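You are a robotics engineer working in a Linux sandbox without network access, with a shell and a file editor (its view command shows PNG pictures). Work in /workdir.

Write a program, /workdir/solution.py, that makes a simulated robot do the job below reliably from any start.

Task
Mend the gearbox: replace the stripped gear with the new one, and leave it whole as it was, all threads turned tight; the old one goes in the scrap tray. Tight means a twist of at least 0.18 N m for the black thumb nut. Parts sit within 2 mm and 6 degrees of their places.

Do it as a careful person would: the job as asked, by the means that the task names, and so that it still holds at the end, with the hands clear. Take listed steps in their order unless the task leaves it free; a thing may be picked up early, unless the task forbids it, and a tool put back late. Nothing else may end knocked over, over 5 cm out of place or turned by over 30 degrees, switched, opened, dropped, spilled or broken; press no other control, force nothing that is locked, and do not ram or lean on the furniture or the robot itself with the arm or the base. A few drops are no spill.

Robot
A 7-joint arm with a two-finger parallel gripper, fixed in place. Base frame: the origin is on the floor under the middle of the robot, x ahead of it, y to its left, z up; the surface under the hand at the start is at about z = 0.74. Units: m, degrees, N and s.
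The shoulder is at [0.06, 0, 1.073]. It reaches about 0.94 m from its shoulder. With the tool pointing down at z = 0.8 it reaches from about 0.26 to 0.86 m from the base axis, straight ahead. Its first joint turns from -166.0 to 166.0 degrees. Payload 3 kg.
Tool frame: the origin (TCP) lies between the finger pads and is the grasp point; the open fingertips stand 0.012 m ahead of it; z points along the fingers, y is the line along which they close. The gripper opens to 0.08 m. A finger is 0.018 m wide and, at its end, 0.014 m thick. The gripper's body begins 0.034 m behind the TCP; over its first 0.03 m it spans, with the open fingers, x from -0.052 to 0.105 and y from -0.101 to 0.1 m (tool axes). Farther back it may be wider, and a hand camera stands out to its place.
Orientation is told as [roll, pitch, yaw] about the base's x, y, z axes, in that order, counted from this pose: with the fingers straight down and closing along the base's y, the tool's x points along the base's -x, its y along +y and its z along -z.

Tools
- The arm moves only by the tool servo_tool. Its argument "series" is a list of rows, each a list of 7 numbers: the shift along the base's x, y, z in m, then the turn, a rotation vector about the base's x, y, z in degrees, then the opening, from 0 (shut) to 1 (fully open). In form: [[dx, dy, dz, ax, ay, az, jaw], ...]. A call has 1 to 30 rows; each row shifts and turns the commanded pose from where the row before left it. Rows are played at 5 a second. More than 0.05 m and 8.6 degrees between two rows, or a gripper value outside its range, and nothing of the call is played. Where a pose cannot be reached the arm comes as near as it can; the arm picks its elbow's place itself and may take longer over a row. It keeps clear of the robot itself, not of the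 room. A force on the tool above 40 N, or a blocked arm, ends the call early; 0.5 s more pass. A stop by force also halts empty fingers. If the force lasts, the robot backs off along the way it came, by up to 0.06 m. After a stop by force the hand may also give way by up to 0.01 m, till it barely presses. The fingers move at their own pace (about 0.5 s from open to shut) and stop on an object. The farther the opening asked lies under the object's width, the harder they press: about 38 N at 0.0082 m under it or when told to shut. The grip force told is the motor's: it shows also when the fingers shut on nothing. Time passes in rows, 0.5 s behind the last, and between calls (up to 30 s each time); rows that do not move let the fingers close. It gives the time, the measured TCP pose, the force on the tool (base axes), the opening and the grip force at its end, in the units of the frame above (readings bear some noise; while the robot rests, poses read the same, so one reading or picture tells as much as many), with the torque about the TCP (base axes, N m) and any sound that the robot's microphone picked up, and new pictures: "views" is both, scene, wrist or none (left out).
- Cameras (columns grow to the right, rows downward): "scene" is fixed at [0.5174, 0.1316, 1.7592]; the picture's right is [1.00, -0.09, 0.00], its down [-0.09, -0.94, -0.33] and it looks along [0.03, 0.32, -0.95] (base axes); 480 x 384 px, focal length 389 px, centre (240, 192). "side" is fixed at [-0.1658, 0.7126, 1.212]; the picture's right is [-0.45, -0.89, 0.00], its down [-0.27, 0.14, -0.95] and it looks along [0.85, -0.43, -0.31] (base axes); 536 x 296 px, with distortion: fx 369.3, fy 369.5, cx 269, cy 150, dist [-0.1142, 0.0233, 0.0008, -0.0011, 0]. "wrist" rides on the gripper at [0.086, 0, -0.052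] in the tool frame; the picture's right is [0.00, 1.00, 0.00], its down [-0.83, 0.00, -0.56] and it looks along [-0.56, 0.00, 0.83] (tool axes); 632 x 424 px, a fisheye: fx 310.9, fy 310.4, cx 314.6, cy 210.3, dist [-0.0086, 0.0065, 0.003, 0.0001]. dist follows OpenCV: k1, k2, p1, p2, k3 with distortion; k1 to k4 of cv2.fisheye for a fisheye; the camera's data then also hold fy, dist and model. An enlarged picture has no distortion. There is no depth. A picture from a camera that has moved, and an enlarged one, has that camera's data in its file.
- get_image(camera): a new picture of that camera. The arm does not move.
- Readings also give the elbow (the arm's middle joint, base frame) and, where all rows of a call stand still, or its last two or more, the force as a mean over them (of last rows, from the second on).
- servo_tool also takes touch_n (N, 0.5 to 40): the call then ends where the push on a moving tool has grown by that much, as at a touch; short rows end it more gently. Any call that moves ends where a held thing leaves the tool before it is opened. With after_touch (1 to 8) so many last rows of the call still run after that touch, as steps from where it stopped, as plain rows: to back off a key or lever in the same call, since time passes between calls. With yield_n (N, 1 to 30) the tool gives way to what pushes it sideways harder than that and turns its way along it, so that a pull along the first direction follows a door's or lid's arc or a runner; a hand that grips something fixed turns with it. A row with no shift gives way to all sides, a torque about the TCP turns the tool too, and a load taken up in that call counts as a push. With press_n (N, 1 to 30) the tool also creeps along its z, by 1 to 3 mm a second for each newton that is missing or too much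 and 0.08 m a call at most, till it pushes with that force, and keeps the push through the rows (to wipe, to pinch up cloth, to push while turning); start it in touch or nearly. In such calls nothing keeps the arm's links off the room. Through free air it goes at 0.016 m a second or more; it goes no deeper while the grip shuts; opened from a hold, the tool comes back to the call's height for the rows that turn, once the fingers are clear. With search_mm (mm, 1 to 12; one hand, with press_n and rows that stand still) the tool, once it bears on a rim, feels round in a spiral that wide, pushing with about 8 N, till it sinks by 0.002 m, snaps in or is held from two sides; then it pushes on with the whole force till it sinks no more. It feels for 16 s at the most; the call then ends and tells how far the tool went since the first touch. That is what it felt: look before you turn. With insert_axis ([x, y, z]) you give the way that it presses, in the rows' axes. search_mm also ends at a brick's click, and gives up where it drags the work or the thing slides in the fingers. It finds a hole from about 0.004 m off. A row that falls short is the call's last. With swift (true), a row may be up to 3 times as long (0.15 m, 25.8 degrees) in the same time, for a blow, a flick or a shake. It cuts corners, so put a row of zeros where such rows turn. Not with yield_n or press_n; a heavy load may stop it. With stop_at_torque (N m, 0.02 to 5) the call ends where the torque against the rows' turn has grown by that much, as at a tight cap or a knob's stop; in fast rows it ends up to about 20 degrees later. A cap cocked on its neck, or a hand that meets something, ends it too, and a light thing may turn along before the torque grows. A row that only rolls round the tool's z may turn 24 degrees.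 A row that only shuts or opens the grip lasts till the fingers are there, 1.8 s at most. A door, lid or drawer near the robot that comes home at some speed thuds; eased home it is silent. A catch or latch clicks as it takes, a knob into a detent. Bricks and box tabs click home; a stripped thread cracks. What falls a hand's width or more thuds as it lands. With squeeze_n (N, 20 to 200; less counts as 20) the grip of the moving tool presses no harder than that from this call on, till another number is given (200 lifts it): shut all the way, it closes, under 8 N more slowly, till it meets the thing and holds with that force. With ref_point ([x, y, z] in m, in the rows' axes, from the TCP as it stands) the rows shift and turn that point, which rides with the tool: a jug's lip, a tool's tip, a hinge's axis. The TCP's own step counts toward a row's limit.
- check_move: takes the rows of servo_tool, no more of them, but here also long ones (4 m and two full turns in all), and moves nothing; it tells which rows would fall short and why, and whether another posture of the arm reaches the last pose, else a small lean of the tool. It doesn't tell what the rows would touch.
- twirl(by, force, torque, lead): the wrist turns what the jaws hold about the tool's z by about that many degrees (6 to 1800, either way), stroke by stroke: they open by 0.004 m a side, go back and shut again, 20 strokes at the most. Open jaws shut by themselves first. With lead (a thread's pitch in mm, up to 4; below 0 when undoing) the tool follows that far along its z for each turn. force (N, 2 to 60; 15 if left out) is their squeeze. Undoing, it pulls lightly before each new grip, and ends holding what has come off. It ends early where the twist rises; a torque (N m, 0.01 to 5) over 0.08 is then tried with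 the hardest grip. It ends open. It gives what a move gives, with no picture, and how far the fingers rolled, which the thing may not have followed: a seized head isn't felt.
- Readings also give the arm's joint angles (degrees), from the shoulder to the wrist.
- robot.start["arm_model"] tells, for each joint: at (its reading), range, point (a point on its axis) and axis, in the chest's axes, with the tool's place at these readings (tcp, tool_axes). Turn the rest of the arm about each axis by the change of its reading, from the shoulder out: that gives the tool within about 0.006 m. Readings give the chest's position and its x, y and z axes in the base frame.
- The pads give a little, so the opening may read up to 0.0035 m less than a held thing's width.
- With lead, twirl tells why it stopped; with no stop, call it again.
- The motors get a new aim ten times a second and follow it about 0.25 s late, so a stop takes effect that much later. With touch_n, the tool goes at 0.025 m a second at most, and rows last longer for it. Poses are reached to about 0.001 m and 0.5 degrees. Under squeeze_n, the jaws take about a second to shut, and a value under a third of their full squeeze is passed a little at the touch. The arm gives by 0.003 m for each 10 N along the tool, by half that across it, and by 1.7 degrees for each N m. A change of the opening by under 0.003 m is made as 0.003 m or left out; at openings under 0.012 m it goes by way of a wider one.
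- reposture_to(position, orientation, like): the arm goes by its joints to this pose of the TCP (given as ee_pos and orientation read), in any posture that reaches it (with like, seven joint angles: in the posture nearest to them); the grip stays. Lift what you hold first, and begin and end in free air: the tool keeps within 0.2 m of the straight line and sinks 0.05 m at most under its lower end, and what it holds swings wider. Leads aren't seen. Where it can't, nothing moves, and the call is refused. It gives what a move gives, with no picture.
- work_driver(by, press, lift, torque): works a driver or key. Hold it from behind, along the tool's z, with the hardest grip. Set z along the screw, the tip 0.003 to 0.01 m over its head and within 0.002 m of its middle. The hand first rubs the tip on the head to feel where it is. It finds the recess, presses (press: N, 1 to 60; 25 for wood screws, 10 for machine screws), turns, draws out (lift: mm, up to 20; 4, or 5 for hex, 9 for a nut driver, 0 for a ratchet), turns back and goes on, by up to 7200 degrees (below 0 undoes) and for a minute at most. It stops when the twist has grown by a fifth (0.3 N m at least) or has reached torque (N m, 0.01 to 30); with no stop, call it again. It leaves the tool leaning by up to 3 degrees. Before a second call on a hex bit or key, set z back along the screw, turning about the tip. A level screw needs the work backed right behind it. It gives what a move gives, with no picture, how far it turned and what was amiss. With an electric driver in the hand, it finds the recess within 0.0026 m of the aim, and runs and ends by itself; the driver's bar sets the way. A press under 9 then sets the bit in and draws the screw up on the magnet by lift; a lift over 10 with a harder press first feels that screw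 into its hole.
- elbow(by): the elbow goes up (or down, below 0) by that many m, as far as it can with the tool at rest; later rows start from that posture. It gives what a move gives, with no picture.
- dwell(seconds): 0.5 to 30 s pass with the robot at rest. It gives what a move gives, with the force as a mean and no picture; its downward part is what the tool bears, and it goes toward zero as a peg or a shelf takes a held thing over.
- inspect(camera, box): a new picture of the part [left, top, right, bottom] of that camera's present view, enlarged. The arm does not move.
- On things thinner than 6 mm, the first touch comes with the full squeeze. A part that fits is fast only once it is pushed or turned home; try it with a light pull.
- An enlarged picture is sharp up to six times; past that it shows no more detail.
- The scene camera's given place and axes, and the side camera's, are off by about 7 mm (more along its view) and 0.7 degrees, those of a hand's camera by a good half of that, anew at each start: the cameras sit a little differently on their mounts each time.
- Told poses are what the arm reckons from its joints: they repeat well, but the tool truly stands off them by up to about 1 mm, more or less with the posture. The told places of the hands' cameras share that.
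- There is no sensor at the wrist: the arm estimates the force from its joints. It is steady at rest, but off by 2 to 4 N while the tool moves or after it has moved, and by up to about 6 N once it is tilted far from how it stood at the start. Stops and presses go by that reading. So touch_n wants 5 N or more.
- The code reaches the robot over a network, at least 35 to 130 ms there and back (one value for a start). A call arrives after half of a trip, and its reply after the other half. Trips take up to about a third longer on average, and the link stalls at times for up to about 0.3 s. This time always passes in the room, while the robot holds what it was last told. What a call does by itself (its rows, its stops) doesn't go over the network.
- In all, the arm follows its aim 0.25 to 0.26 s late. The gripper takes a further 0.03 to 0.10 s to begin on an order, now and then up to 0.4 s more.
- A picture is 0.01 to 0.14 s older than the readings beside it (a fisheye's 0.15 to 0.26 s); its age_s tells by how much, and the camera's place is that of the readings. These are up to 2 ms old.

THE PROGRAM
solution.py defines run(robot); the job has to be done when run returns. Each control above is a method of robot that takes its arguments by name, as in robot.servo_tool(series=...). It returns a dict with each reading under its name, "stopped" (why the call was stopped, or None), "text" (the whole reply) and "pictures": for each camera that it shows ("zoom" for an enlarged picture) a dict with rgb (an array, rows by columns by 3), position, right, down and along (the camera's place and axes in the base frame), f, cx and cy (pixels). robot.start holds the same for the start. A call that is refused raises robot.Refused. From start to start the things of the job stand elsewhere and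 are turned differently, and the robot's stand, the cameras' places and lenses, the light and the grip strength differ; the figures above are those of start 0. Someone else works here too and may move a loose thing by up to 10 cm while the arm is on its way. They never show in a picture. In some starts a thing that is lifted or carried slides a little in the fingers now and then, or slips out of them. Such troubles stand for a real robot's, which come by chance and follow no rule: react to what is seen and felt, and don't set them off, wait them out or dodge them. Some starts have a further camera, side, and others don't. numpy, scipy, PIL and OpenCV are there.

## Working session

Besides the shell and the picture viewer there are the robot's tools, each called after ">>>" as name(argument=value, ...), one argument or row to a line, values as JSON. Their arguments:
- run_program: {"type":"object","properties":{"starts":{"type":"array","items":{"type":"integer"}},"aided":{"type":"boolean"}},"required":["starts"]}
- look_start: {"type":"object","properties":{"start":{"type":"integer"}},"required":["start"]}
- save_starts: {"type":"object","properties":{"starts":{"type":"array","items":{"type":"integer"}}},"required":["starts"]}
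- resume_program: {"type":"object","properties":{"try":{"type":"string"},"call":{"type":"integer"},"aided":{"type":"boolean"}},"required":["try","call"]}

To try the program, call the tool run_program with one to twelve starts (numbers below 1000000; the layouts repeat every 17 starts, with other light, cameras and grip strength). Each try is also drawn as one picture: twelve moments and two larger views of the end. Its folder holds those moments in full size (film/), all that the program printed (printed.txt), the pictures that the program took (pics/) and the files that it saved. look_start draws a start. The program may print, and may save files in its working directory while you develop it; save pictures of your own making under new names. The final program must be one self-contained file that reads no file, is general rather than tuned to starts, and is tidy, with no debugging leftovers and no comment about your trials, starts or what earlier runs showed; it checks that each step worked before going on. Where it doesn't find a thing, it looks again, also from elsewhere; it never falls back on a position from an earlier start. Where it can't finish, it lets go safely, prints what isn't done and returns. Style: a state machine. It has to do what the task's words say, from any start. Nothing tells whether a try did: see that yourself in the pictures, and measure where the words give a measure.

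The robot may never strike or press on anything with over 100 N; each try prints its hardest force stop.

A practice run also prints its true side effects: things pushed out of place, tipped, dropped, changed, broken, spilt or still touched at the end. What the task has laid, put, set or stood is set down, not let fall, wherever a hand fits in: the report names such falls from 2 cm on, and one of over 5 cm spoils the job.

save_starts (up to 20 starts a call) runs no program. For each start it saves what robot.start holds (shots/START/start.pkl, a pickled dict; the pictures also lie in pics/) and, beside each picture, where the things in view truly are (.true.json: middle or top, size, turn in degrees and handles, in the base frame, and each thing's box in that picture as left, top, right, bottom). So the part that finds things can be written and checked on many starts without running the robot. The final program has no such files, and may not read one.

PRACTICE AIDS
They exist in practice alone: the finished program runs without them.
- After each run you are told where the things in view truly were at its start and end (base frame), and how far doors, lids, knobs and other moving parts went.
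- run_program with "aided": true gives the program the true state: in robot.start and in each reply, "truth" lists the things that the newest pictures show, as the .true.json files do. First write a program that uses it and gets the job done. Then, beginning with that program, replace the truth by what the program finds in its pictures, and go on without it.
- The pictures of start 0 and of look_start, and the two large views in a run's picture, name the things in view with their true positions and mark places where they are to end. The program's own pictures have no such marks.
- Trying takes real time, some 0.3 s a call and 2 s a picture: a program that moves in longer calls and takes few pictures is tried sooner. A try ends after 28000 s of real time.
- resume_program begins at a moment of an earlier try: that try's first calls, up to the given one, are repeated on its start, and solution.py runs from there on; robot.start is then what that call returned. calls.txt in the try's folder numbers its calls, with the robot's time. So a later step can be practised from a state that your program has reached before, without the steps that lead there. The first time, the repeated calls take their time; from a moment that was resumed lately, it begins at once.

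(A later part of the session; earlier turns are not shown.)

```bash
cd /workdir && ls && ls src old | head -80 && cat build.sh && wc -l src/*.py && diff -r src old/src_050 && echo same
```

```text
__pycache__
build.sh
dev.py
e1.py
ev.sh
explib.py
lib.py
log.txt
mont.py
old
pics
pr.sh
runs
shots
show.py
solution.py
src
st.py
start0
sub.py
tmp
old:
final_039.py
final_050.py
src_016
src_027
src_030
src_034
src_037
src_039
src_048
src_050

src:
00_head.py
10_view.py
20_shapes.py
30_fit.py
40_bench.py
50_arm.py
55_parts.py
56_site.py
57_hand.py
58_sight.py
60_job.py
90_dev.py
cd /workdir
if [ "$1" = final ]; then cat src/[0-8]*.py | grep -v -E '^\s*(note|dump)\(' > solution.py; else cat src/*.py > solution.py; fi
python3 -m py_compile solution.py
   123 src/00_head.py
    59 src/10_view.py
   154 src/20_shapes.py
   164 src/30_fit.py
   165 src/40_bench.py
   284 src/50_arm.py
   124 src/55_parts.py
   118 src/56_site.py
   284 src/57_hand.py
   124 src/58_sight.py
   464 src/60_job.py
    64 src/90_dev.py
  2127 total
same
```

```bash
cd /workdir && cat src/00_head.py && cat src/60_job.py
```

```text
"""Mend the gearbox: take it apart, scrap the stripped gear, build it up with the new one.

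Lengths are in metres and angles in degrees, in the robot's base frame unless said otherwise.
"""
from contextlib import suppress
from dataclasses import dataclass, field, replace
from functools import cached_property
from itertools import permutations, product

import cv2
import numpy as np
from scipy import ndimage
from scipy.spatial.transform import Rotation

MM = 0.001
EAST, NORTH, UP = np.eye(3)


# ---------------------------------------------------------------------------------- geometry

def turn(vector):
    """Matrix of a rotation vector in degrees."""
    return Rotation.from_rotvec(np.asarray(vector, float), degrees=True).as_matrix()


def wrap(angle):
    return (angle + 180.0) % 360.0 - 180.0


def nearer_way(yaw, wanted):
    """Of a yaw and its opposite, the one nearer to what is wanted."""
    return min((yaw, yaw + 180.0), key=lambda way: abs(wrap(way - wanted)))


def unit(vector):
    return vector / (np.linalg.norm(vector, axis=-1, keepdims=True) + 1e-12)


def heading(angle):
    return np.array([np.cos(np.radians(angle)), np.sin(np.radians(angle)), 0.0])


def bearing(vector):
    return float(np.degrees(np.arctan2(vector[1], vector[0])))


def tilt_of(axes):
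    return np.degrees(np.arccos(np.clip(axes[..., 2, 2], -1, 1)))


def apart(a, b):
    """Distance between two points as seen from above."""
    return float(np.hypot(a[0] - b[0], a[1] - b[1]))


def steps(reach, step):
    """Evenly spaced numbers that reach equally far below and above zero."""
    count = int(round(reach / step))
    return np.arange(-count, count + 1) * step


def grid(first, along_first, second, along_second):
    """Shifts on a grid spanned by two directions."""
    return (np.multiply.outer(along_first, first)[:, None] + np.multiply.outer(along_second, second)).reshape(-1, 3)


def level_shifts(reach, step):
    return grid(EAST, steps(reach, step), NORTH, steps(reach, step))


def length_along(corners):
    return np.append(0.0, np.cumsum(np.linalg.norm(np.diff(corners, axis=0), axis=1) + 1e-9))


def spread_along(corners, count):
    """Evenly spaced points on the line through the corners, the last of them at its end."""
    lengths = length_along(corners)
    wanted = np.linspace(0.0, lengths[-1], count + 1)[1:]
    return np.column_stack([np.interp(wanted, lengths, values) for values in np.transpose(corners)])


class Pose:
    """A rigid frame: its origin, and its axes as columns."""

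    def __init__(self, origin=(0, 0, 0), axes=np.eye(3)):
        self.origin = np.array(origin, float)
        self.axes = np.array(axes, float)

    @classmethod
    def level(cls, origin, yaw=0.0):
        return cls(origin, turn([0, 0, yaw]))

    def __call__(self, points):
        return np.asarray(points, float) @ self.axes.T + self.origin

    def __matmul__(self, other):
        return Pose(self(other.origin), self.axes @ other.axes)

    def inverse(self):
        return Pose(-self.axes.T @ self.origin, self.axes.T)

    def local(self, points):
        return (np.asarray(points, float) - self.origin) @ self.axes

    def moved(self, step):
        """This frame after a shift and a turn (six numbers) in its own axes."""
        return self @ Pose(step[:3], turn(step[3:]))

    def shifted(self, vector):
        return Pose(self.origin + vector, self.axes)

    def twist_to(self, other):
        """The rotation vector that turns this frame into the other."""
        return Rotation.from_matrix(other.axes @ self.axes.T).as_rotvec(degrees=True)

    @property
    def yaw(self):
        return bearing(self.axes[:, 0])

    @property
    def tilt(self):
        return float(tilt_of(self.axes))



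# ---------------------------------------------------------------------------------- the job

STROKE = 239.0                  # how far one stroke of the wrist turns a nut
STROKE_ENDS = (ROLL_MIDDLE - 124.0, ROLL_MIDDLE + 115.0)
SHORT_STROKE = 72.0             # a slow one that tightens
TIGHT = 0.2                     # N m, a little over what the job asks
MOST_SETBACKS, MOST_CHOICES = 20, 200


class Job:
    """A state machine: each state is a method that returns the next one."""

    def __init__(self, robot):
        self.robot = robot
        self.arm, self.site = Arm(robot), Workplace()
        self.hand = Hand(self.arm, self.site)
        self.sight = Sight(self.arm, self.site, self.hand)
        site = self.site
        in_the_way = [*site.nuts, site.plate, site.double, site.spacer]
        self.steps = ([(part, LOOSE) for part in in_the_way] + [(site.old, SCRAPPED)]
                      + [(part, SEATED) for part in [site.new] + in_the_way[::-1]])
        self.lookouts = ([(None, name) for name in robot.start["pictures"]]
                         + list(product((45.0, 90.0, 135.0, 0.0, -45.0), ("scene", "wrist"))))
        self.rough_box = None
        self.round_due = False          # whether the nuts have yet to be gone over for the last time
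        self.setbacks = self.choices = self.tray_searches = 0

    @property
    def part(self):
        return self.steps[0][0]

    @property
    def goal(self):
        return self.steps[0][1]

    def run(self):
        state = self.find_gearbox
        while state:
            note("STATE", state.__name__, self.steps and self.part.name)
            try:
                state = state()
            except (Trouble, self.robot.Refused, np.linalg.LinAlgError) as trouble:
                print(f"Setback in {state.__name__}: {trouble}")
                note("SETBACK", trouble)
                self.setbacks += 1
                state = self.after_setback(state, trouble)
        self.report()

    def after_setback(self, state, trouble):
        if state in (self.give_up, self.withdraw):
            return self.withdraw if state == self.give_up else None
        if state in (self.recover, self.rearrange) and self.setbacks > MOST_SETBACKS:
            return self.give_up
        return self.rearrange if isinstance(trouble, Shortfall) else self.recover

    def report(self):
        if not self.steps:
            print("The gearbox is mended: the new gear is in, and the stripped one is in the tray.")
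            for nut in self.site.nuts:
                print(f"The {nut.name} is tight: it bears {nut.twist:.2f} N m.")
            return
        print(f"The gearbox is not mended. The {self.part.name} is {self.part.place}. Not done:")
        for part, goal in self.steps:
            print(f"  putting the {part.name} {goal}" + ", tight" * (goal == SEATED and part in self.site.nuts))

    # -------------------------------------------------------------- getting to know the bench

    def find_gearbox(self):
        arm = self.arm
        if not self.lookouts:
            print("The gearbox was not found.")
            return self.give_up
        azimuth, name = self.lookouts.pop(0)
        if azimuth is not None:
            arm.take_posture(azimuth)
        view = arm.picture(name)
        for _, guess in sorted(red_bars(view, arm.shoulder), key=lambda bar: bar[0])[:3]:
            fit = fit_top(arm.enlarged(name, view, view.camera, guess.origin, 0.12), guess, 0.02)
            note("coarse", name, fit.pose.origin, fit.pose.yaw, fit.quality)
            if fit.quality > GOOD_FIT:
                self.rough_box = Pose.level([*fit.pose.origin[:2], guess.origin[2]], fit.pose.yaw)
                return self.measure_gearbox
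        return self.find_gearbox

    def measure_gearbox(self):
        """Views from all round and a touch tell where the gearbox stands and how the camera sits."""
        arm, site, box = self.arm, self.site, self.rough_box
        azimuth = arm.azimuth(box.origin)
        arm.open(FULL_OPENING)
        arm.take_posture(azimuth)
        arm.move(tool_pose(box.origin + 0.16 * UP - 0.03 * heading(azimuth), azimuth - 10), rest=2)
        views = [arm.close_up(box.origin, 0.13)]
        fits = [fit_top(views[0], box, 0.035)]
        if fits[0].quality < GOOD_FIT:
            raise Trouble("the gearbox was not seen from close by")
        site.box = box = Pose.level(fits[0].pose.origin, fits[0].pose.yaw)
        along = self.hand.work_yaw
        for x, yaw in [(0, azimuth - 60), (STUDS[0], azimuth + 20), (0, azimuth + 170), (STUDS[1], along), (0, along)]:
            arm.move(tool_pose(box([x * MM, 0, 0.075]), yaw), rest=2)
            view = arm.close_up(box([x * MM / 3, 0, 0.01]), 0.1)
            fit = fit_top(view, box, 0.02)
            if fit.quality > GOOD_FIT and abs(wrap(fit.pose.yaw - box.yaw)) < 5:
                views.append(view)
                fits.append(fit)
        if len(views) < 4:
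            raise Trouble("the gearbox was not seen from enough sides")
        box = self.sight.calibrate(views, fits)
        arm.move(tool_pose(box([0.012, 0, PLATE.height + FINGERTIP + 0.018]), along), jaw=0.0, rest=1)
        if not arm.feel_down(0.015, 0.02):
            raise Trouble("the top plate was not felt")
        site.set_gearbox(self.sight.calibrate(views, fits, arm.tool.origin[2] - FINGERTIP - PLATE.height))
        arm.rise(0.04, step=0.02)
        return self.survey

    def survey(self):
        """Charts the bench from above and finds the loose things on it."""
        arm, site = self.arm, self.site
        chart, azimuth = Chart(site.bench), arm.azimuth(site.box.origin)
        away = nearer_way(site.box.yaw + 90, azimuth)
        arm.rise(max(0.0, site.box.origin[2] + 0.09 - arm.aim.origin[2]), step=0.03)
        for back in (0.2, 0.0):
            pose = tool_pose(site.box.origin - back * heading(away) + 0.03 * heading(away - 90) + 0.23 * UP, away)
            if site.chart is None:
                arm.move(pose, step=0.04, rest=2, jaw=FULL_OPENING)
            else:
                self.hand.travel(pose, jaw=FULL_OPENING)
            chart.add(arm.picture("wrist"))
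        site.enter(chart)
        dump("chart", chart=chart, clutter=site.clutter, things=[(t.name, t.place, t.pose) for t in site.things])
        return self.choose

    def search(self):
        """Finds a part that has slipped or been moved."""
        part, fits = self.part, []
        sure = 0.66 if isinstance(part.shape, Gear) else 0.8
        self.survey()
        for spot in self.site.likely_spots(part):
            fits.append(self.sight.examine(part, spot))
            if fits[-1].quality > sure:
                break
        best = max(fits, key=lambda fit: fit.quality)
        if best.quality < sure - 0.08:
            self.setbacks += 6
            raise Trouble(f"the {part.name} was not found")
        self.site.take_note(part, best.pose)
        note("found", part.name, part.place)
        return self.choose

    def search_tray(self):
        self.tray_searches += 1
        self.survey()
        if self.site.tray.place == LOST:
            self.setbacks += 6
            raise Trouble("the scrap tray was not found")
        return self.choose

    # -------------------------------------------------------------- deciding

    def is_done(self, part, goal):
        return part.place == goal and (goal != SEATED or part not in self.site.nuts or part.twist >= TIGHT)

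    def choose(self):
        while self.steps and self.is_done(*self.steps[0]):
            self.steps.pop(0)
        if not self.steps:
            return self.go_over_nuts if self.round_due else self.withdraw
        self.choices += 1
        if self.choices > MOST_CHOICES:
            return self.give_up
        part, goal, hand = self.part, self.goal, self.hand
        lacks_tray = goal == SCRAPPED and self.site.tray.place == LOST
        if part.place == HELD:
            if goal == LOOSE or lacks_tray or not hand.proper or (goal == SEATED and hand.tilt > MOST_TILT):
                return self.park
            return self.scrap if goal == SCRAPPED else self.fit
        self.arm.lift_elbow()
        if lacks_tray:
            return self.search_tray
        if part.place == SEATED and part in self.site.nuts:
            return self.screw_on if goal == SEATED else self.unscrew
        return {SEATED: self.take_off, LOOSE: self.fetch, ASTRAY: self.pick_up}.get(part.place, self.search)

    def feel_hand(self):
        """Sees what the hand still holds; an empty one opens."""
        arm, hand = self.arm, self.hand
        arm.play(arm.still(3))
        if hand.part is not None and arm.opening < 0.004:
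            hand.release(LOST)
        if hand.part is None:
            arm.open(min(FULL_OPENING, max(arm.opening + 0.008, 0.03)))
        elif abs(arm.opening - hand.span) > 0.003:
            hand.span, hand.proper = arm.opening, False

    def recover(self):
        """After a setback: up into free air."""
        self.feel_hand()
        self.arm.rise(0.03)
        return self.resume

    def rearrange(self):
        """After the arm has fallen short: back into its working posture."""
        self.feel_hand()
        self.arm.take_posture(self.arm.azimuth((self.site.box or self.arm.aim).origin))
        return self.resume

    def resume(self):
        if self.setbacks > MOST_SETBACKS:
            return self.give_up
        return self.find_gearbox if self.site.bench is None else self.survey if self.site.chart is None else self.choose

    def give_up(self):
        """Sets down what the hand holds."""
        if self.hand.part is not None:
            self.set_down()
            self.hand.let_go(LOOSE)
        return self.withdraw

    def withdraw(self):
        arm = self.arm
        if self.hand.part is not None and arm.feel_down(self.hand.pose.origin[2] - BENCH_HEIGHT, 0.01):
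            self.hand.let_go(ASTRAY)
        arm.take_posture(arm.azimuth(arm.aim.origin))
        return None

    # -------------------------------------------------------------- taking apart

    def look_at_seat(self, part):
        """Measures a part on the gearbox, and with it the place where it will have to go back."""
        self.hand.hover(tool_pose(part.grip_point, self.hand.work_yaw), 0.035, part.width + VIEW_GAP)
        if not self.sight.look_at(part, 0.003):
            part.place = LOST
            raise Trouble(f"the {part.name} was not seen on the gearbox")
        if apart(part.pose.origin, part.seat.origin) < 2.0 * MM:
            axes = part.seat.axes if part.is_round else part.pose.axes
            part.seat = Pose([*part.pose.origin[:2], part.seat.origin[2]], axes)
            if part is self.site.old:
                self.site.new.seat = part.seat

    def grip_nut(self, nut, roll, squeeze):
        """Shuts the fingers on a nut on its stud, with the wrist wound back for a stroke."""
        arm = self.arm
        place = nut.seat.origin + (nut.unscrewed + nut.grip_height) * UP
        self.hand.come_down(nut, tool_pose(place, arm.azimuth(place) - roll), nut.width)
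        arm.shut(squeeze)

    def turn_nut(self, nut, angle, **pace):
        """One stroke, the hand following the thread."""
        self.hand.check_width(nut, nut.width)
        unscrewed = float(np.clip(nut.unscrewed + angle / 360 * PITCH, 0, THREAD_LENGTH))
        self.arm.play_freely(self.arm.roll_rows(angle, unscrewed - nut.unscrewed, **pace))
        nut.unscrewed, nut.pose = unscrewed, nut.seat.shifted(unscrewed * UP)

    def unscrew(self):
        arm, nut = self.arm, self.part
        self.look_at_seat(nut)
        self.grip_nut(nut, STROKE_ENDS[1], UNDO_SQUEEZE)
        nut.twist, self.round_due = 0.0, True
        for _ in range(20):
            self.turn_nut(nut, STROKE)
            if nut.unscrewed >= THREAD_LENGTH and self.comes_free():
                nut.pose = Pose.level(arm.tool.origin - nut.grip_height * UP)
                self.hand.lift(nut)
                return self.choose
            arm.regrip(nut.width + PLAY, -STROKE)
        raise Trouble("the nut does not come off")

    def comes_free(self):
        """A light pull: a nut whose thread still holds keeps the hand down."""
        arm = self.arm
        arm.play(arm.still(3))
        height, force = arm.tool.origin[2], arm.force[2]
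        arm.rise(3.0 * MM, step=1.0 * MM, rest=3)
        free = arm.tool.origin[2] - height > 1.5 * MM and arm.force[2] - force > -6.0
        note("pull", (arm.tool.origin[2] - height) / MM, arm.force[2] - force)
        if not free:
            arm.rise(-3.0 * MM)
        return free

    def take_off(self):
        part, hand = self.part, self.hand
        self.look_at_seat(part)
        hand.take(part, tool_pose(part.grip_point, hand.work_yaw), part.width)
        return self.choose

    def set_down(self):
        """Lowers the carried part onto a free piece of the bench."""
        arm, hand, terrain = self.arm, self.hand, self.site.terrain()
        spot = hand.free_spot(terrain)
        goal = hand.resting_pose(spot, hand.parking_yaws(spot), terrain, upright=True)
        hand.hover(goal, CARRY_HEIGHT)
        arm.feel_down(arm.tool.origin[2] - goal.origin[2], 0.008)
        hand.check_hold()
        gap = arm.tool.origin[2] - goal.origin[2]
        note("park gap", gap / MM)
        if gap > 0.012 and hand.proper:
            self.site.bar(spot)
            hand.proper = False
            raise Trouble("the place on the bench is not free")

    def park(self):
        part, hand = self.part, self.hand
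        self.set_down()
        stands = hand.proper and part.toppled(hand.pose.tilt) < 12.0
        hand.let_go(LOOSE if stands else LOST)
        part.pose = Pose.level([*part.middle[:2], self.site.bench.origin[2]], part.pose.yaw)
        return self.choose

    def scrap(self):
        """Lays the stripped gear into the tray."""
        arm, hand, gear, tray = self.arm, self.hand, self.part, self.site.tray

        def in_tray():
            floor = tray.pose.origin + TRAY_FLOOR.high * MM * UP - 0.005 * heading(arm.azimuth(tray.pose.origin))
            return hand.resting_pose(floor, arm.yaws_at(floor), self.site.terrain(), upright=False)

        hand.hover(in_tray(), 0.06)
        if not self.sight.look_at(tray, 0.02, least=CLEAR_FIT - 0.06 * min(self.tray_searches, 3)):
            tray.place = LOST
            raise Trouble("the scrap tray is not where it was")
        goal = in_tray()
        hand.hover(goal, 0.03)
        arm.feel_down(arm.tool.origin[2] - goal.origin[2], 0.005)
        hand.check_hold()
        note("tray gap", (arm.tool.origin[2] - goal.origin[2]) / MM)
        if arm.tool.origin[2] - goal.origin[2] > 0.012:
            hand.proper = False
            raise Trouble("the gear did not reach the tray's floor")
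        hand.let_go(SCRAPPED)
        gear.pose = Pose.level([*gear.middle[:2], tray.pose.origin[2] + TRAY_FLOOR.high * MM])
        return self.check_tray

    def check_tray(self):
        """A look at the tray, and at the stripped gear in it."""
        gear, tray = self.part, self.site.tray
        self.hand.hover(self.arm.aim, 0.02, jaw=0.05)
        if not self.sight.look_at(tray, 0.01, least=CLEAR_FIT):
            tray.place = LOST
        if not (self.sight.look_at(gear, 0.015) and self.site.in_tray(gear.middle)):
            gear.place = LOST
        note("in tray", gear.place, tray.pose.local(gear.pose.origin))
        return self.choose

    # -------------------------------------------------------------- putting together

    def fetch(self):
        """Takes a part that stands on the bench."""
        part, hand = self.part, self.hand
        hand.hover(hand.proper_grip(part)[0], 0.045, jaw=part.width + VIEW_GAP)
        if not self.sight.look_at(part, 0.012):
            part.place = LOST
            raise Trouble(f"the {part.name} is not where it was")
        return self.grasp(*hand.proper_grip(part))

    def pick_up(self):
        """Takes a part that has fallen over, or onto other things."""
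        return self.grasp(*self.hand.righting_grip(self.part))

    def grasp(self, grip, span):
        """Takes a loose part; one that the fingers miss has to be found anew."""
        part, hand = self.part, self.hand
        if hand.should_drag(part, grip, span):
            return self.drag_clear
        try:
            hand.hover(grip, 0.03, jaw=span + PLAY)
            hand.take(part, grip, span)
        except Trouble:
            if part.place != HELD:
                part.place = LOST
                hand.misses.append(grip)
            raise
        return self.choose

    def drag_clear(self):
        try:
            self.hand.drag(self.part)
        finally:
            self.part.place = LOST
        return self.choose

    def fit(self):
        """Puts the carried part on its shaft or stud."""
        arm, hand, part, box = self.arm, self.hand, self.part, self.site.box
        part.unscrewed = THREAD_LENGTH if part in self.site.nuts else 0.0
        top, rest = box.origin[2] + part.pin_top * MM, part.seat.shifted(part.unscrewed * UP)
        clear = box.origin[2] + STUD_TOP * MM + 0.012
        hand.travel(hand.fitting_pose([*rest.origin[:2], clear]))
        for offset in 1.5 * MM * np.array([0 * EAST, 0 * EAST, EAST, -EAST, NORTH, -NORTH]):
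            if not self.sight.look_in_hand() or hand.tilt > MOST_TILT:
                break
            goal = hand.fitting_pose([*rest(offset)[:2], top + 0.004])
            arm.move(Pose([*goal.origin[:2], arm.aim.origin[2]], goal.axes))
            arm.move(goal, step=0.008, rest=1)
            arm.settle(goal)
            if self.push_home(rest.origin[2], top):
                hand.let_go(SEATED)
                part.pose = rest
                return self.check_seat
            arm.rise(clear - hand.pose.origin[2], step=0.006, rest=2)
        hand.proper = False
        raise Trouble(f"the {part.name} does not go on")

    def push_home(self, rest, top):
        """Slides the carried part down its pin, with a firmer push where it catches; tells whether it got home."""
        hand = self.hand
        for push in (7.0, 12.0):
            self.arm.feel_down(hand.pose.origin[2] - rest, 0.004, push)
            hand.check_hold()
            note("fit gap", (hand.pose.origin[2] - rest) / MM, self.arm.force)
            if hand.pose.origin[2] < rest + 1.5 * MM:
                return True
            if hand.pose.origin[2] > top - 2.5 * MM:
                break
        return False

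    def check_seat(self):
        """A look at the part just fitted; one that does not sit right is looked for from all round."""
        part, expected = self.part, self.part.pose
        self.arm.play(self.arm.still(2, part.width + VIEW_GAP))
        found = self.sight.look_at(part, 0.003, give=0.003)
        note("seat check", found, (part.pose.origin - expected.origin) / MM)
        if not found or np.linalg.norm(part.pose.origin - expected.origin) > 3.0 * MM:
            part.place = LOST
        part.pose = expected
        return self.choose

    def screw_on(self):
        """Runs a nut down its thread, all but the last part of a turn."""
        arm, nut = self.arm, self.part
        self.hand.hover(tool_pose(nut.grip_point, tool_yaw(arm.aim)), 0.03, nut.width + PLAY)
        self.grip_nut(nut, STROKE_ENDS[0], TIGHTEN_SQUEEZE)
        for stroke in range(int(nut.unscrewed / PITCH * 360 / STROKE)):
            if stroke:
                arm.regrip(nut.width + PLAY, STROKE)
            self.turn_nut(nut, -STROKE)
        return self.tighten

    def tighten(self):
        """Turns on, the fingers sliding round the nut once it is down, until it has twice borne twist enough."""
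        arm, nut, twists = self.arm, self.part, []
        while len(twists) < 4 or sorted(twists)[-2] < TIGHT:
            if len(twists) > 18:
                self.steps.insert(0, (nut, LOOSE))
                raise Trouble("the nut does not get tight")
            start = ROLL_MIDDLE - SHORT_STROKE + 13.0 * len(twists) % 36.0      # each time elsewhere on the knurl
            arm.regrip(nut.width + PLAY, arm.roll - start)
            self.turn_nut(nut, -SHORT_STROKE, step=6.0)
            twists.append(arm.release_twist(nut.width + PLAY))
        nut.twist, nut.unscrewed, nut.pose = sorted(twists)[-2], 0.0, nut.seat
        arm.rise(0.035)
        return self.check_seat

    def go_over_nuts(self):
        """Tightening the second nut can ease the first, so both are tightened once more."""
        self.round_due = False
        for nut in self.site.nuts[::-1]:
            nut.twist = 0.0
            self.steps.append((nut, SEATED))
        return self.choose


def run(robot):
    Job(robot).run()
```

```bash
cd /workdir && sh build.sh final && cmp solution.py old/final_050.py && echo restored && cat src/50_arm.py && cat src/55_parts.py
```

```text
restored


# ---------------------------------------------------------------------------------- the arm

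DOWN = np.diag([-1.0, 1.0, -1.0])       # the tool's axes with the fingers straight down
FULL_OPENING = 0.08
FINGERTIP = 0.012
WRIST_REACH = 0.705                     # shoulder to wrist, with the elbow still a little bent
WRIST_GIVE = 1.7                        # degrees for each N m
ROLL_MIDDLE, ROLL_SWING = -50.0, 135.0  # the used part of the last joint's range
READY_JOINTS = (-10.0, 0.0, 135.0, 0.0, 55.0, ROLL_MIDDLE)      # from the second on: elbow up, tool down


class Trouble(Exception):
    """A step did not work out as it should."""


class Shortfall(Trouble):
    """The arm could not get to a pose from the posture it was in."""


def tool_pose(position, yaw, lean=0.0):
    """The tool turned by `yaw`, its fingers leaning by `lean` towards the camera's side."""
    return Pose(position, turn([0, 0, yaw]) @ turn([0, lean, 0]) @ DOWN)


def tool_yaw(pose):
    return bearing(pose.axes[:, 1]) - 90.0


def block(xs, ys, z, spacing=0.008):
    """Points spread over a level rectangle."""
    spans = [np.linspace(low, high, int(np.ceil((high - low) / spacing)) + 1) for low, high in (xs, ys)]
    return grid(EAST, spans[0], NORTH, spans[1]) + z * UP


# The sides of the hand that face the work, in the tool's frame.
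FINGER = np.concatenate([block((-0.009, 0.009), (0.0, 0.014), z) for z in (FINGERTIP, 0.0)]
                        + [block((-0.01, 0.01), (0.014, 0.027), -0.012)])
HAND_BODY = np.concatenate([
    block((-0.022, 0.022), (-0.103, 0.103), -0.034), block((-0.03, 0.03), (-0.103, 0.103), -0.1),
    block((0.07, 0.108), (-0.015, 0.015), -0.044), block((0.02, 0.07), (-0.008, 0.008), -0.06),
    block((-0.053, -0.028), (-0.035, 0.035), -0.04), block((-0.065, 0.065), (-0.08, 0.08), -0.115, 0.015),
    block((-0.055, 0.055), (-0.055, 0.055), -0.3, 0.03)])
WRIST_UNDERSIDE = block((-0.06, 0.06), (-0.06, 0.06), -0.06, 0.015)


def finger_points(opening):
    finger = FINGER + opening / 2 * NORTH
    return np.concatenate([finger, finger * [1, -1, 1]])


def quantised(values, step=1e-4):
    """Rows rounded as the robot rounds them, without losing any of their sum."""
    totals = np.round(np.cumsum(values, 0) / step) * step
    return np.diff(totals, axis=0, prepend=0.0)


class Arm:
    """Moves the tool, keeps track of where it was told to be, and takes the pictures."""

    def __init__(self, robot):
        self.robot = robot
        self.reading = robot.start
        self.model = robot.start["arm_model"]
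        self.chest = Pose(robot.start["chest position"], np.transpose(robot.start["chest axes"]))
        self.shoulder = self.chest(self.model["point"][0])
        self.aim = self.tool
        self.jaw = min(FULL_OPENING, self.opening)
        self.wrist_view = View(robot.start["pictures"]["wrist"])
        self.camera_seat = self.tool.inverse() @ self.wrist_view.told
        self.mount = np.zeros(6)

    # readings and geometry

    @property
    def tool(self):
        axes = Rotation.from_euler("xyz", self.reading["orientation"], degrees=True).as_matrix()
        return Pose(self.reading["ee_pos"], axes @ DOWN)

    @property
    def opening(self):
        return self.reading["opening"]

    @property
    def force(self):
        return np.array(self.reading.get("mean force") or self.reading["wrist_force"], float)

    @property
    def roll(self):
        return self.roll_at(self.aim, self.reading["joint angles"][6])

    def azimuth(self, position):
        return bearing(np.subtract(position, self.shoulder))

    def distance(self, points):
        return np.linalg.norm((points - self.shoulder)[..., :2], axis=-1)

    def roll_at(self, pose, near=ROLL_MIDDLE):
        """About where the last joint stands with the tool at this pose."""
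        return near + wrap(self.azimuth(pose.origin) - tool_yaw(pose) - near)

    def yaws_at(self, point):
        return self.azimuth(point) - ROLL_MIDDLE - steps(ROLL_SWING - 15.0, 15.0)

    def wrist_at(self, pose):
        fingers = pose.axes[:, 2]
        flange = pose.origin - 0.207 * fingers - self.shoulder
        return self.shoulder + flange - 0.088 * unit(flange - (flange @ fingers) * fingers)

    def overreach(self, pose):
        return max(0.0, float(np.linalg.norm(self.wrist_at(pose) - self.shoulder)) - WRIST_REACH)

    def underside(self, pose, opening):
        """Points on the fingers, the hand and the wrist; the last two are kept further from things."""
        return np.concatenate([pose(finger_points(opening)), pose(HAND_BODY) - 0.008 * UP,
                               self.wrist_at(pose) + WRIST_UNDERSIDE])

    def tool_for(self, joints):
        pose = Pose(self.model["tcp"], np.transpose(self.model["tool_axes"]))
        for k in reversed(range(7)):
            point = np.array(self.model["point"][k])
            axes = turn(unit(np.array(self.model["axis"][k])) * (joints[k] - self.model["at"][k]))
            pose = Pose(point - axes @ point, axes) @ pose
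        return self.chest @ pose

    # moving

    def call(self, name, **arguments):
        self.reading = getattr(self.robot, name)(**arguments)
        return self.reading

    def play(self, rows, **options):
        """Plays rows of shift, turn and opening in metres; tells why they were stopped, if they were."""
        rows = np.array(rows, float)
        rows[:, :3] = quantised(rows[:, :3])
        for first in range(0, len(rows), 30):
            part = rows[first:first + 30]
            series = np.column_stack([part[:, :6], np.clip(part[:, 6] / FULL_OPENING, 0, 1)])
            reply = self.call("servo_tool", series=series.tolist(), views="none", **options)
            self.jaw = part[-1, 6]
            if reply["stopped"]:
                self.aim = self.tool
                return reply["stopped"].split(";")[0]
            if "out of reach" in reply["text"]:
                self.aim = self.tool
                raise Shortfall("the arm fell short of its aim")
            for row in part:
                self.aim = Pose(self.aim.origin + row[:3], turn(row[3:6]) @ self.aim.axes)
        return None

    def play_freely(self, rows, **options):
        stopped = self.play(rows, **options)
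        if stopped:
            raise Trouble(f"the arm was {stopped}")

    def still(self, count=1, jaw=None):
        return [[0, 0, 0, 0, 0, 0, self.jaw if jaw is None else jaw]] * count

    def line_to(self, goal, count):
        """Poses from the aim to the goal, the last joint turning inside its range."""
        start = self.aim
        spin = wrap(self.azimuth(goal.origin) - self.azimuth(start.origin)) - (self.roll_at(goal) - self.roll)
        spun = Pose(axes=turn([0, 0, spin]) @ start.axes)
        rest = spun.axes.T @ spun.twist_to(goal)
        count = max(count, int(np.ceil((abs(spin) + np.linalg.norm(rest)) / 8.0)), 1)
        return [Pose(start.origin + part * (goal.origin - start.origin),
                     turn([0, 0, part * spin]) @ start.axes @ turn(part * rest))
                for part in np.arange(1, count + 1) / count]

    def follow(self, poses, rest=0, jaw=None):
        jaw = self.jaw if jaw is None else jaw
        rows = [[*(pose.origin - last.origin), *last.twist_to(pose), jaw]
                for last, pose in zip([self.aim] + poses, poses)]
        self.play_freely(rows + self.still(rest, jaw))

    def move(self, goal, step=0.03, rest=0, jaw=None):
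        """A straight move through free air."""
        self.follow(self.line_to(goal, int(np.ceil(np.linalg.norm(goal.origin - self.aim.origin) / step))), rest, jaw)

    def rise(self, height, step=0.01, rest=0, jaw=None):
        count = max(1, int(np.ceil(abs(height) / step)))
        self.follow([self.aim.shifted(height * k / count * UP) for k in range(1, count + 1)], rest, jaw)

    def settle(self, goal, tolerance=0.5 * MM):
        """Takes out what the tool still lacks of a pose that it was sent to."""
        for _ in range(2):
            lack, twist = goal.origin - self.tool.origin, self.tool.twist_to(goal)
            if np.hypot(*lack[:2]) < tolerance and np.linalg.norm(twist) < 0.8:
                break
            if np.linalg.norm(lack) > 0.02 or np.linalg.norm(twist) > 8.0:
                self.aim = self.tool
                raise Trouble("the tool did not get where it was sent")
            self.play_freely([[*0.8 * lack, *0.6 * twist, self.jaw]] + self.still())

    def feel_down(self, depth, beyond=0.0, push=6.0):
        """Sinks by `depth`, and creeps on by at most `beyond`; tells whether something was touched on the way."""
        brisk, rows = max(0.0, depth - 3.0 * MM), []
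        for length, step in [(brisk, 2.5 * MM), (max(1.0 * MM, depth + beyond - brisk), 1.0 * MM)]:
            count = int(np.ceil(length / step))
            rows += [[0, 0, -length / max(count, 1), 0, 0, 0, self.jaw]] * count
        return bool(self.play(rows, touch_n=push))

    def open(self, width):
        self.play(self.still(1, width))

    def shut(self, squeeze):
        if self.play(self.still(1, 0.0), squeeze_n=squeeze):
            self.play(self.still(1, 0.0))

    def release_twist(self, width):
        """Opens; the drop in torque and the spring of the wrist tell the clockwise twist that the fingers held."""
        moment, yaw = self.reading["moment"][2], tool_yaw(self.tool)
        self.open(width)
        note("twist", moment - self.reading["moment"][2], wrap(yaw - tool_yaw(self.tool)) / WRIST_GIVE)
        return (moment - self.reading["moment"][2] + wrap(yaw - tool_yaw(self.tool)) / WRIST_GIVE) / 2

    def roll_rows(self, angle, rise=0.0, step=23.9):
        """Rows that turn the tool about its own axis, anticlockwise as seen from above."""
        count = max(1, int(np.ceil(abs(angle) / step)))
        upward = -self.aim.axes[:, 2]
        return [[*upward * rise / count, *upward * angle / count, self.jaw]] * count

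    def regrip(self, width, angle):
        """Opens, turns back and shuts again."""
        turning = [row[:6] + [width] for row in self.roll_rows(angle)]
        self.play_freely(self.still(1, width) + turning + self.still(1, width) + self.still(1, 0.0))

    def lift_elbow(self):
        """The elbow wanders sideways as the wrist turns; this brings it back on top."""
        side = heading(self.azimuth(self.tool.origin) + 90.0)
        if abs((self.reading["elbow"] - self.shoulder) @ side) > 0.04:
            self.call("elbow", by=0.15)

    def reposture(self, joints):
        """Goes to a posture by the joints; tells whether there was a way."""
        pose = self.tool_for(joints)
        angles = Rotation.from_matrix(pose.axes @ DOWN).as_euler("xyz", degrees=True)
        try:
            self.call("reposture_to", position=pose.origin.tolist(), orientation=angles.tolist(), like=list(joints))
        except self.robot.Refused:
            return False
        self.aim = self.tool
        return True

    def take_posture(self, azimuth):
        """Goes to the ready posture, high over the bench; an arm that lies round its mast stretches up first."""
        if self.aim.origin[2] < BENCH_HEIGHT + 0.22:
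            with suppress(Shortfall):
                self.rise(BENCH_HEIGHT + 0.24 - self.aim.origin[2], step=0.03)
        first, second, third, _, fifth, _, last = self.reading["joint angles"]
        detour = [(first, second, third, 85.0, fifth, 40.0, last),
                  (first, -20.0, third, 35.0, fifth, 0.0, last),
                  (azimuth, -20.0, 0.0, 35.0, 0.0, 0.0, ROLL_MIDDLE),
                  (azimuth, -15.0, 0.0, 85.0, 0.0, 30.0, ROLL_MIDDLE)]
        while not self.reposture((azimuth, *READY_JOINTS)):
            if not detour:
                raise Trouble("the arm finds no way into its working posture")
            self.reposture(detour.pop(0))

    # looking

    def finger_screens(self):
        offset = self.opening / MM / 2
        return [(self.tool, Prism(1.0, low, high, y=side * (offset + out + 7), stretch=(8.5, 6.0)))
                for side in (-1, 1) for low, high, out in [(-7.0, 12.5, 0), (-34.0, -7.0, 9)]]

    def view(self, name, picture):
        return View(picture, self.mount if name == "wrist" else np.zeros(6))

    def picture(self, name):
        return self.view(name, self.robot.get_image(camera=name)["pictures"][name])

    def enlarged(self, name, view, camera, point, radius):
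        """The surroundings of a point, enlarged from the camera that took `view` and now stands at `camera`."""
        size = np.array(view.rgb.shape[1::-1])
        half = view.lens["f"] * np.arctan2(radius, np.linalg.norm(point - camera.origin))
        half = int(np.clip(half, size[0] / 12 + 1, size[1] / 2))
        u, v = (int(c) for c in np.clip(view.project(point, camera), half, size - half))
        reply = self.robot.inspect(camera=name, box=[u - half, v - half, u + half, v + half])
        return self.view(name, reply["pictures"]["zoom"])

    def close_up(self, point, radius):
        return self.enlarged("wrist", self.wrist_view, (self.tool @ self.camera_seat).moved(self.mount), point, radius)

# ---------------------------------------------------------------------------------- the parts

SEATED, HELD, LOOSE, SCRAPPED = "on the gearbox", "in the hand", "on the bench", "in the tray"
ASTRAY, LOST = "lying astray", "not found"
PITCH, THREAD_LENGTH = 1.0 * MM, 6.0 * MM


def is_yellow(red, yellow, bright):
    return (yellow > 0.25) & (red > -0.08) & (red < 0.3)


def is_orange(red, yellow, bright):
    return (yellow > 0.22) & (red > 0.3)


def is_red(red, yellow, bright):
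    return (yellow < 0.22) & (red > 0.35)


def is_blue(red, yellow, bright):
    return (yellow < -0.35) & (red < -0.25)


def is_dark(red, yellow, bright):
    return (yellow < 0.0) & (yellow > -0.45) & (np.abs(red + 0.1) < 0.2) & ((bright < -0.6) | (yellow < -0.17))


def is_beige(red, yellow, bright):
    return (yellow < -0.04) & (yellow > -0.3) & (red < 0.0) & (bright > -0.6)


@dataclass(eq=False)
class Part:
    name: str
    shape: Shape
    bulk: Prism                     # the room it takes up
    colour: object                  # tells its tints from others
    width: float = 0.0              # where the fingers take it
    grip_height: float = 0.0        # the tool's height over its underside
    seat_at: tuple = (0.0, 0.0)     # along the plate and over the plate's underside, in mm
    pin_top: float = SHAFT_TOP      # the top of what it is put on, in mm over the plate's underside
    place: str = SEATED
    pose: Pose = None
    seat: Pose = None
    unscrewed: float = 0.0          # for a nut: how far its thread is undone, as a length
    twist: float = 0.0              # for a nut: what it was last felt to bear, in N m

    @property
    def is_round(self):
        return not any(self.bulk.stretch)

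    @property
    def size(self):
        return tuple(2 * (self.bulk.radius + stretch) * MM for stretch in self.bulk.stretch)

    @property
    def centre(self):
        return self.shape.height / 2 * UP

    @property
    def middle(self):
        return self.pose(self.centre)

    @property
    def grip_point(self):
        return self.pose.origin + self.grip_height * UP

    @cached_property
    def hull(self):
        solids = self.shape.smooth.solids
        return np.concatenate([body.rim(z, 5.0)[:, 0] for body in solids for z in (body.low, body.high)]) * MM

    @cached_property
    def core(self):
        """Points well inside the part."""
        cores = [replace(body, radius=0.65 * body.radius) for body in self.shape.solids]
        return np.concatenate([body.rim((body.low + body.high) / 2, 12.0)[:, 0] for body in cores]) * MM

    @property
    def solids(self):
        """What the part consists of, as (pose, prism)."""
        prisms = [TRAY_FLOOR, *TRAY_WALLS] if self.shape is TRAY else self.shape.smooth.solids
        return [(self.pose, prism) for prism in prisms]

    @property
    def bodies(self):
        """Upright bodies that take up the room of the part as it lies."""
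        if self.pose.tilt < 8.0:
            return self.solids
        heights = (self.pose(self.hull)[:, 2] - self.middle[2]) / MM
        return [(Pose.level(self.middle, self.pose.yaw), replace(self.bulk, low=heights.min(), high=heights.max()))]

    def toppled(self, tilt):
        """How far from upright the part is at a tilt; some parts stand as well on their heads."""
        return np.minimum(tilt, 180.0 - tilt) if self.shape in (SPACER, PLATE) else tilt

    def unrighted(self, tilt):
        """A cost for letting the part go at a tilt: it should either tip upright, or be laid as it will rest."""
        tilt, lying = self.toppled(tilt), self.shape.lying_tilt
        return 0.7 * tilt + (tilt > lying / 2 + 3.0) * (15.0 + 3.0 * np.abs(tilt - lying))

    def ways_to_lie(self, yaw):
        """Poses on a level floor, with the middle over the origin."""
        if self.is_round:
            tilts = np.arange(0.0, 91.0 if self.shape is SPACER else 181.0, 15.0)
            turns = [turn(tilt * heading(side)) for tilt in tilts
                     for side in np.linspace(0, 360, max(1, round(24 * np.sin(np.radians(tilt)))), endpoint=False)]
        else:
            turns = [turn([0, 0, yaw + half + skew]) @ turn([0, slope, 0]) @ turn([roll, 0, 0])
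                     for half, skew, slope, roll in product((0, 180), steps(10, 2.5), steps(28, 7), steps(40, 20))]
        return [Pose([*-(axes @ self.centre)[:2], -(self.hull @ axes[2]).min()], axes) for axes in turns]


def make_parts():
    nuts = [Part(f"{side} thumb nut", NUT, Prism(13.0, 0.0, 14.0), is_dark, 0.0255, 0.0145, (x, 8.0), STUD_TOP)
            for side, x in zip(("left", "right"), STUDS)]
    plate = Part("top plate", PLATE, PLATE_BODY, is_red, 0.034, 0.0135, (0.0, 0.0), STUD_TOP)
    double = Part("double gear", DOUBLE, Prism(23.0, 0.0, 29.0), is_dark, 0.0155, 0.029, (DOUBLE_SHAFT, -30.0))
    spacer = Part("spacer", SPACER, Prism(7.0, 0.0, 9.0), is_blue, 0.0135, 0.0135, (OUTPUT_SHAFT, -10.0))
    old, new = (Part(name, GEAR, Prism(26.0, 0.0, 20.0), colour, 0.0155, 0.022, (OUTPUT_SHAFT, -30.0), place=place)
                for name, colour, place in [("stripped gear", is_beige, SEATED), ("new gear", is_yellow, LOST)])
    tray = Part("scrap tray", TRAY, TRAY_BODY, is_orange, place=LOST)
    return nuts, plate, double, spacer, old, new, tray
```

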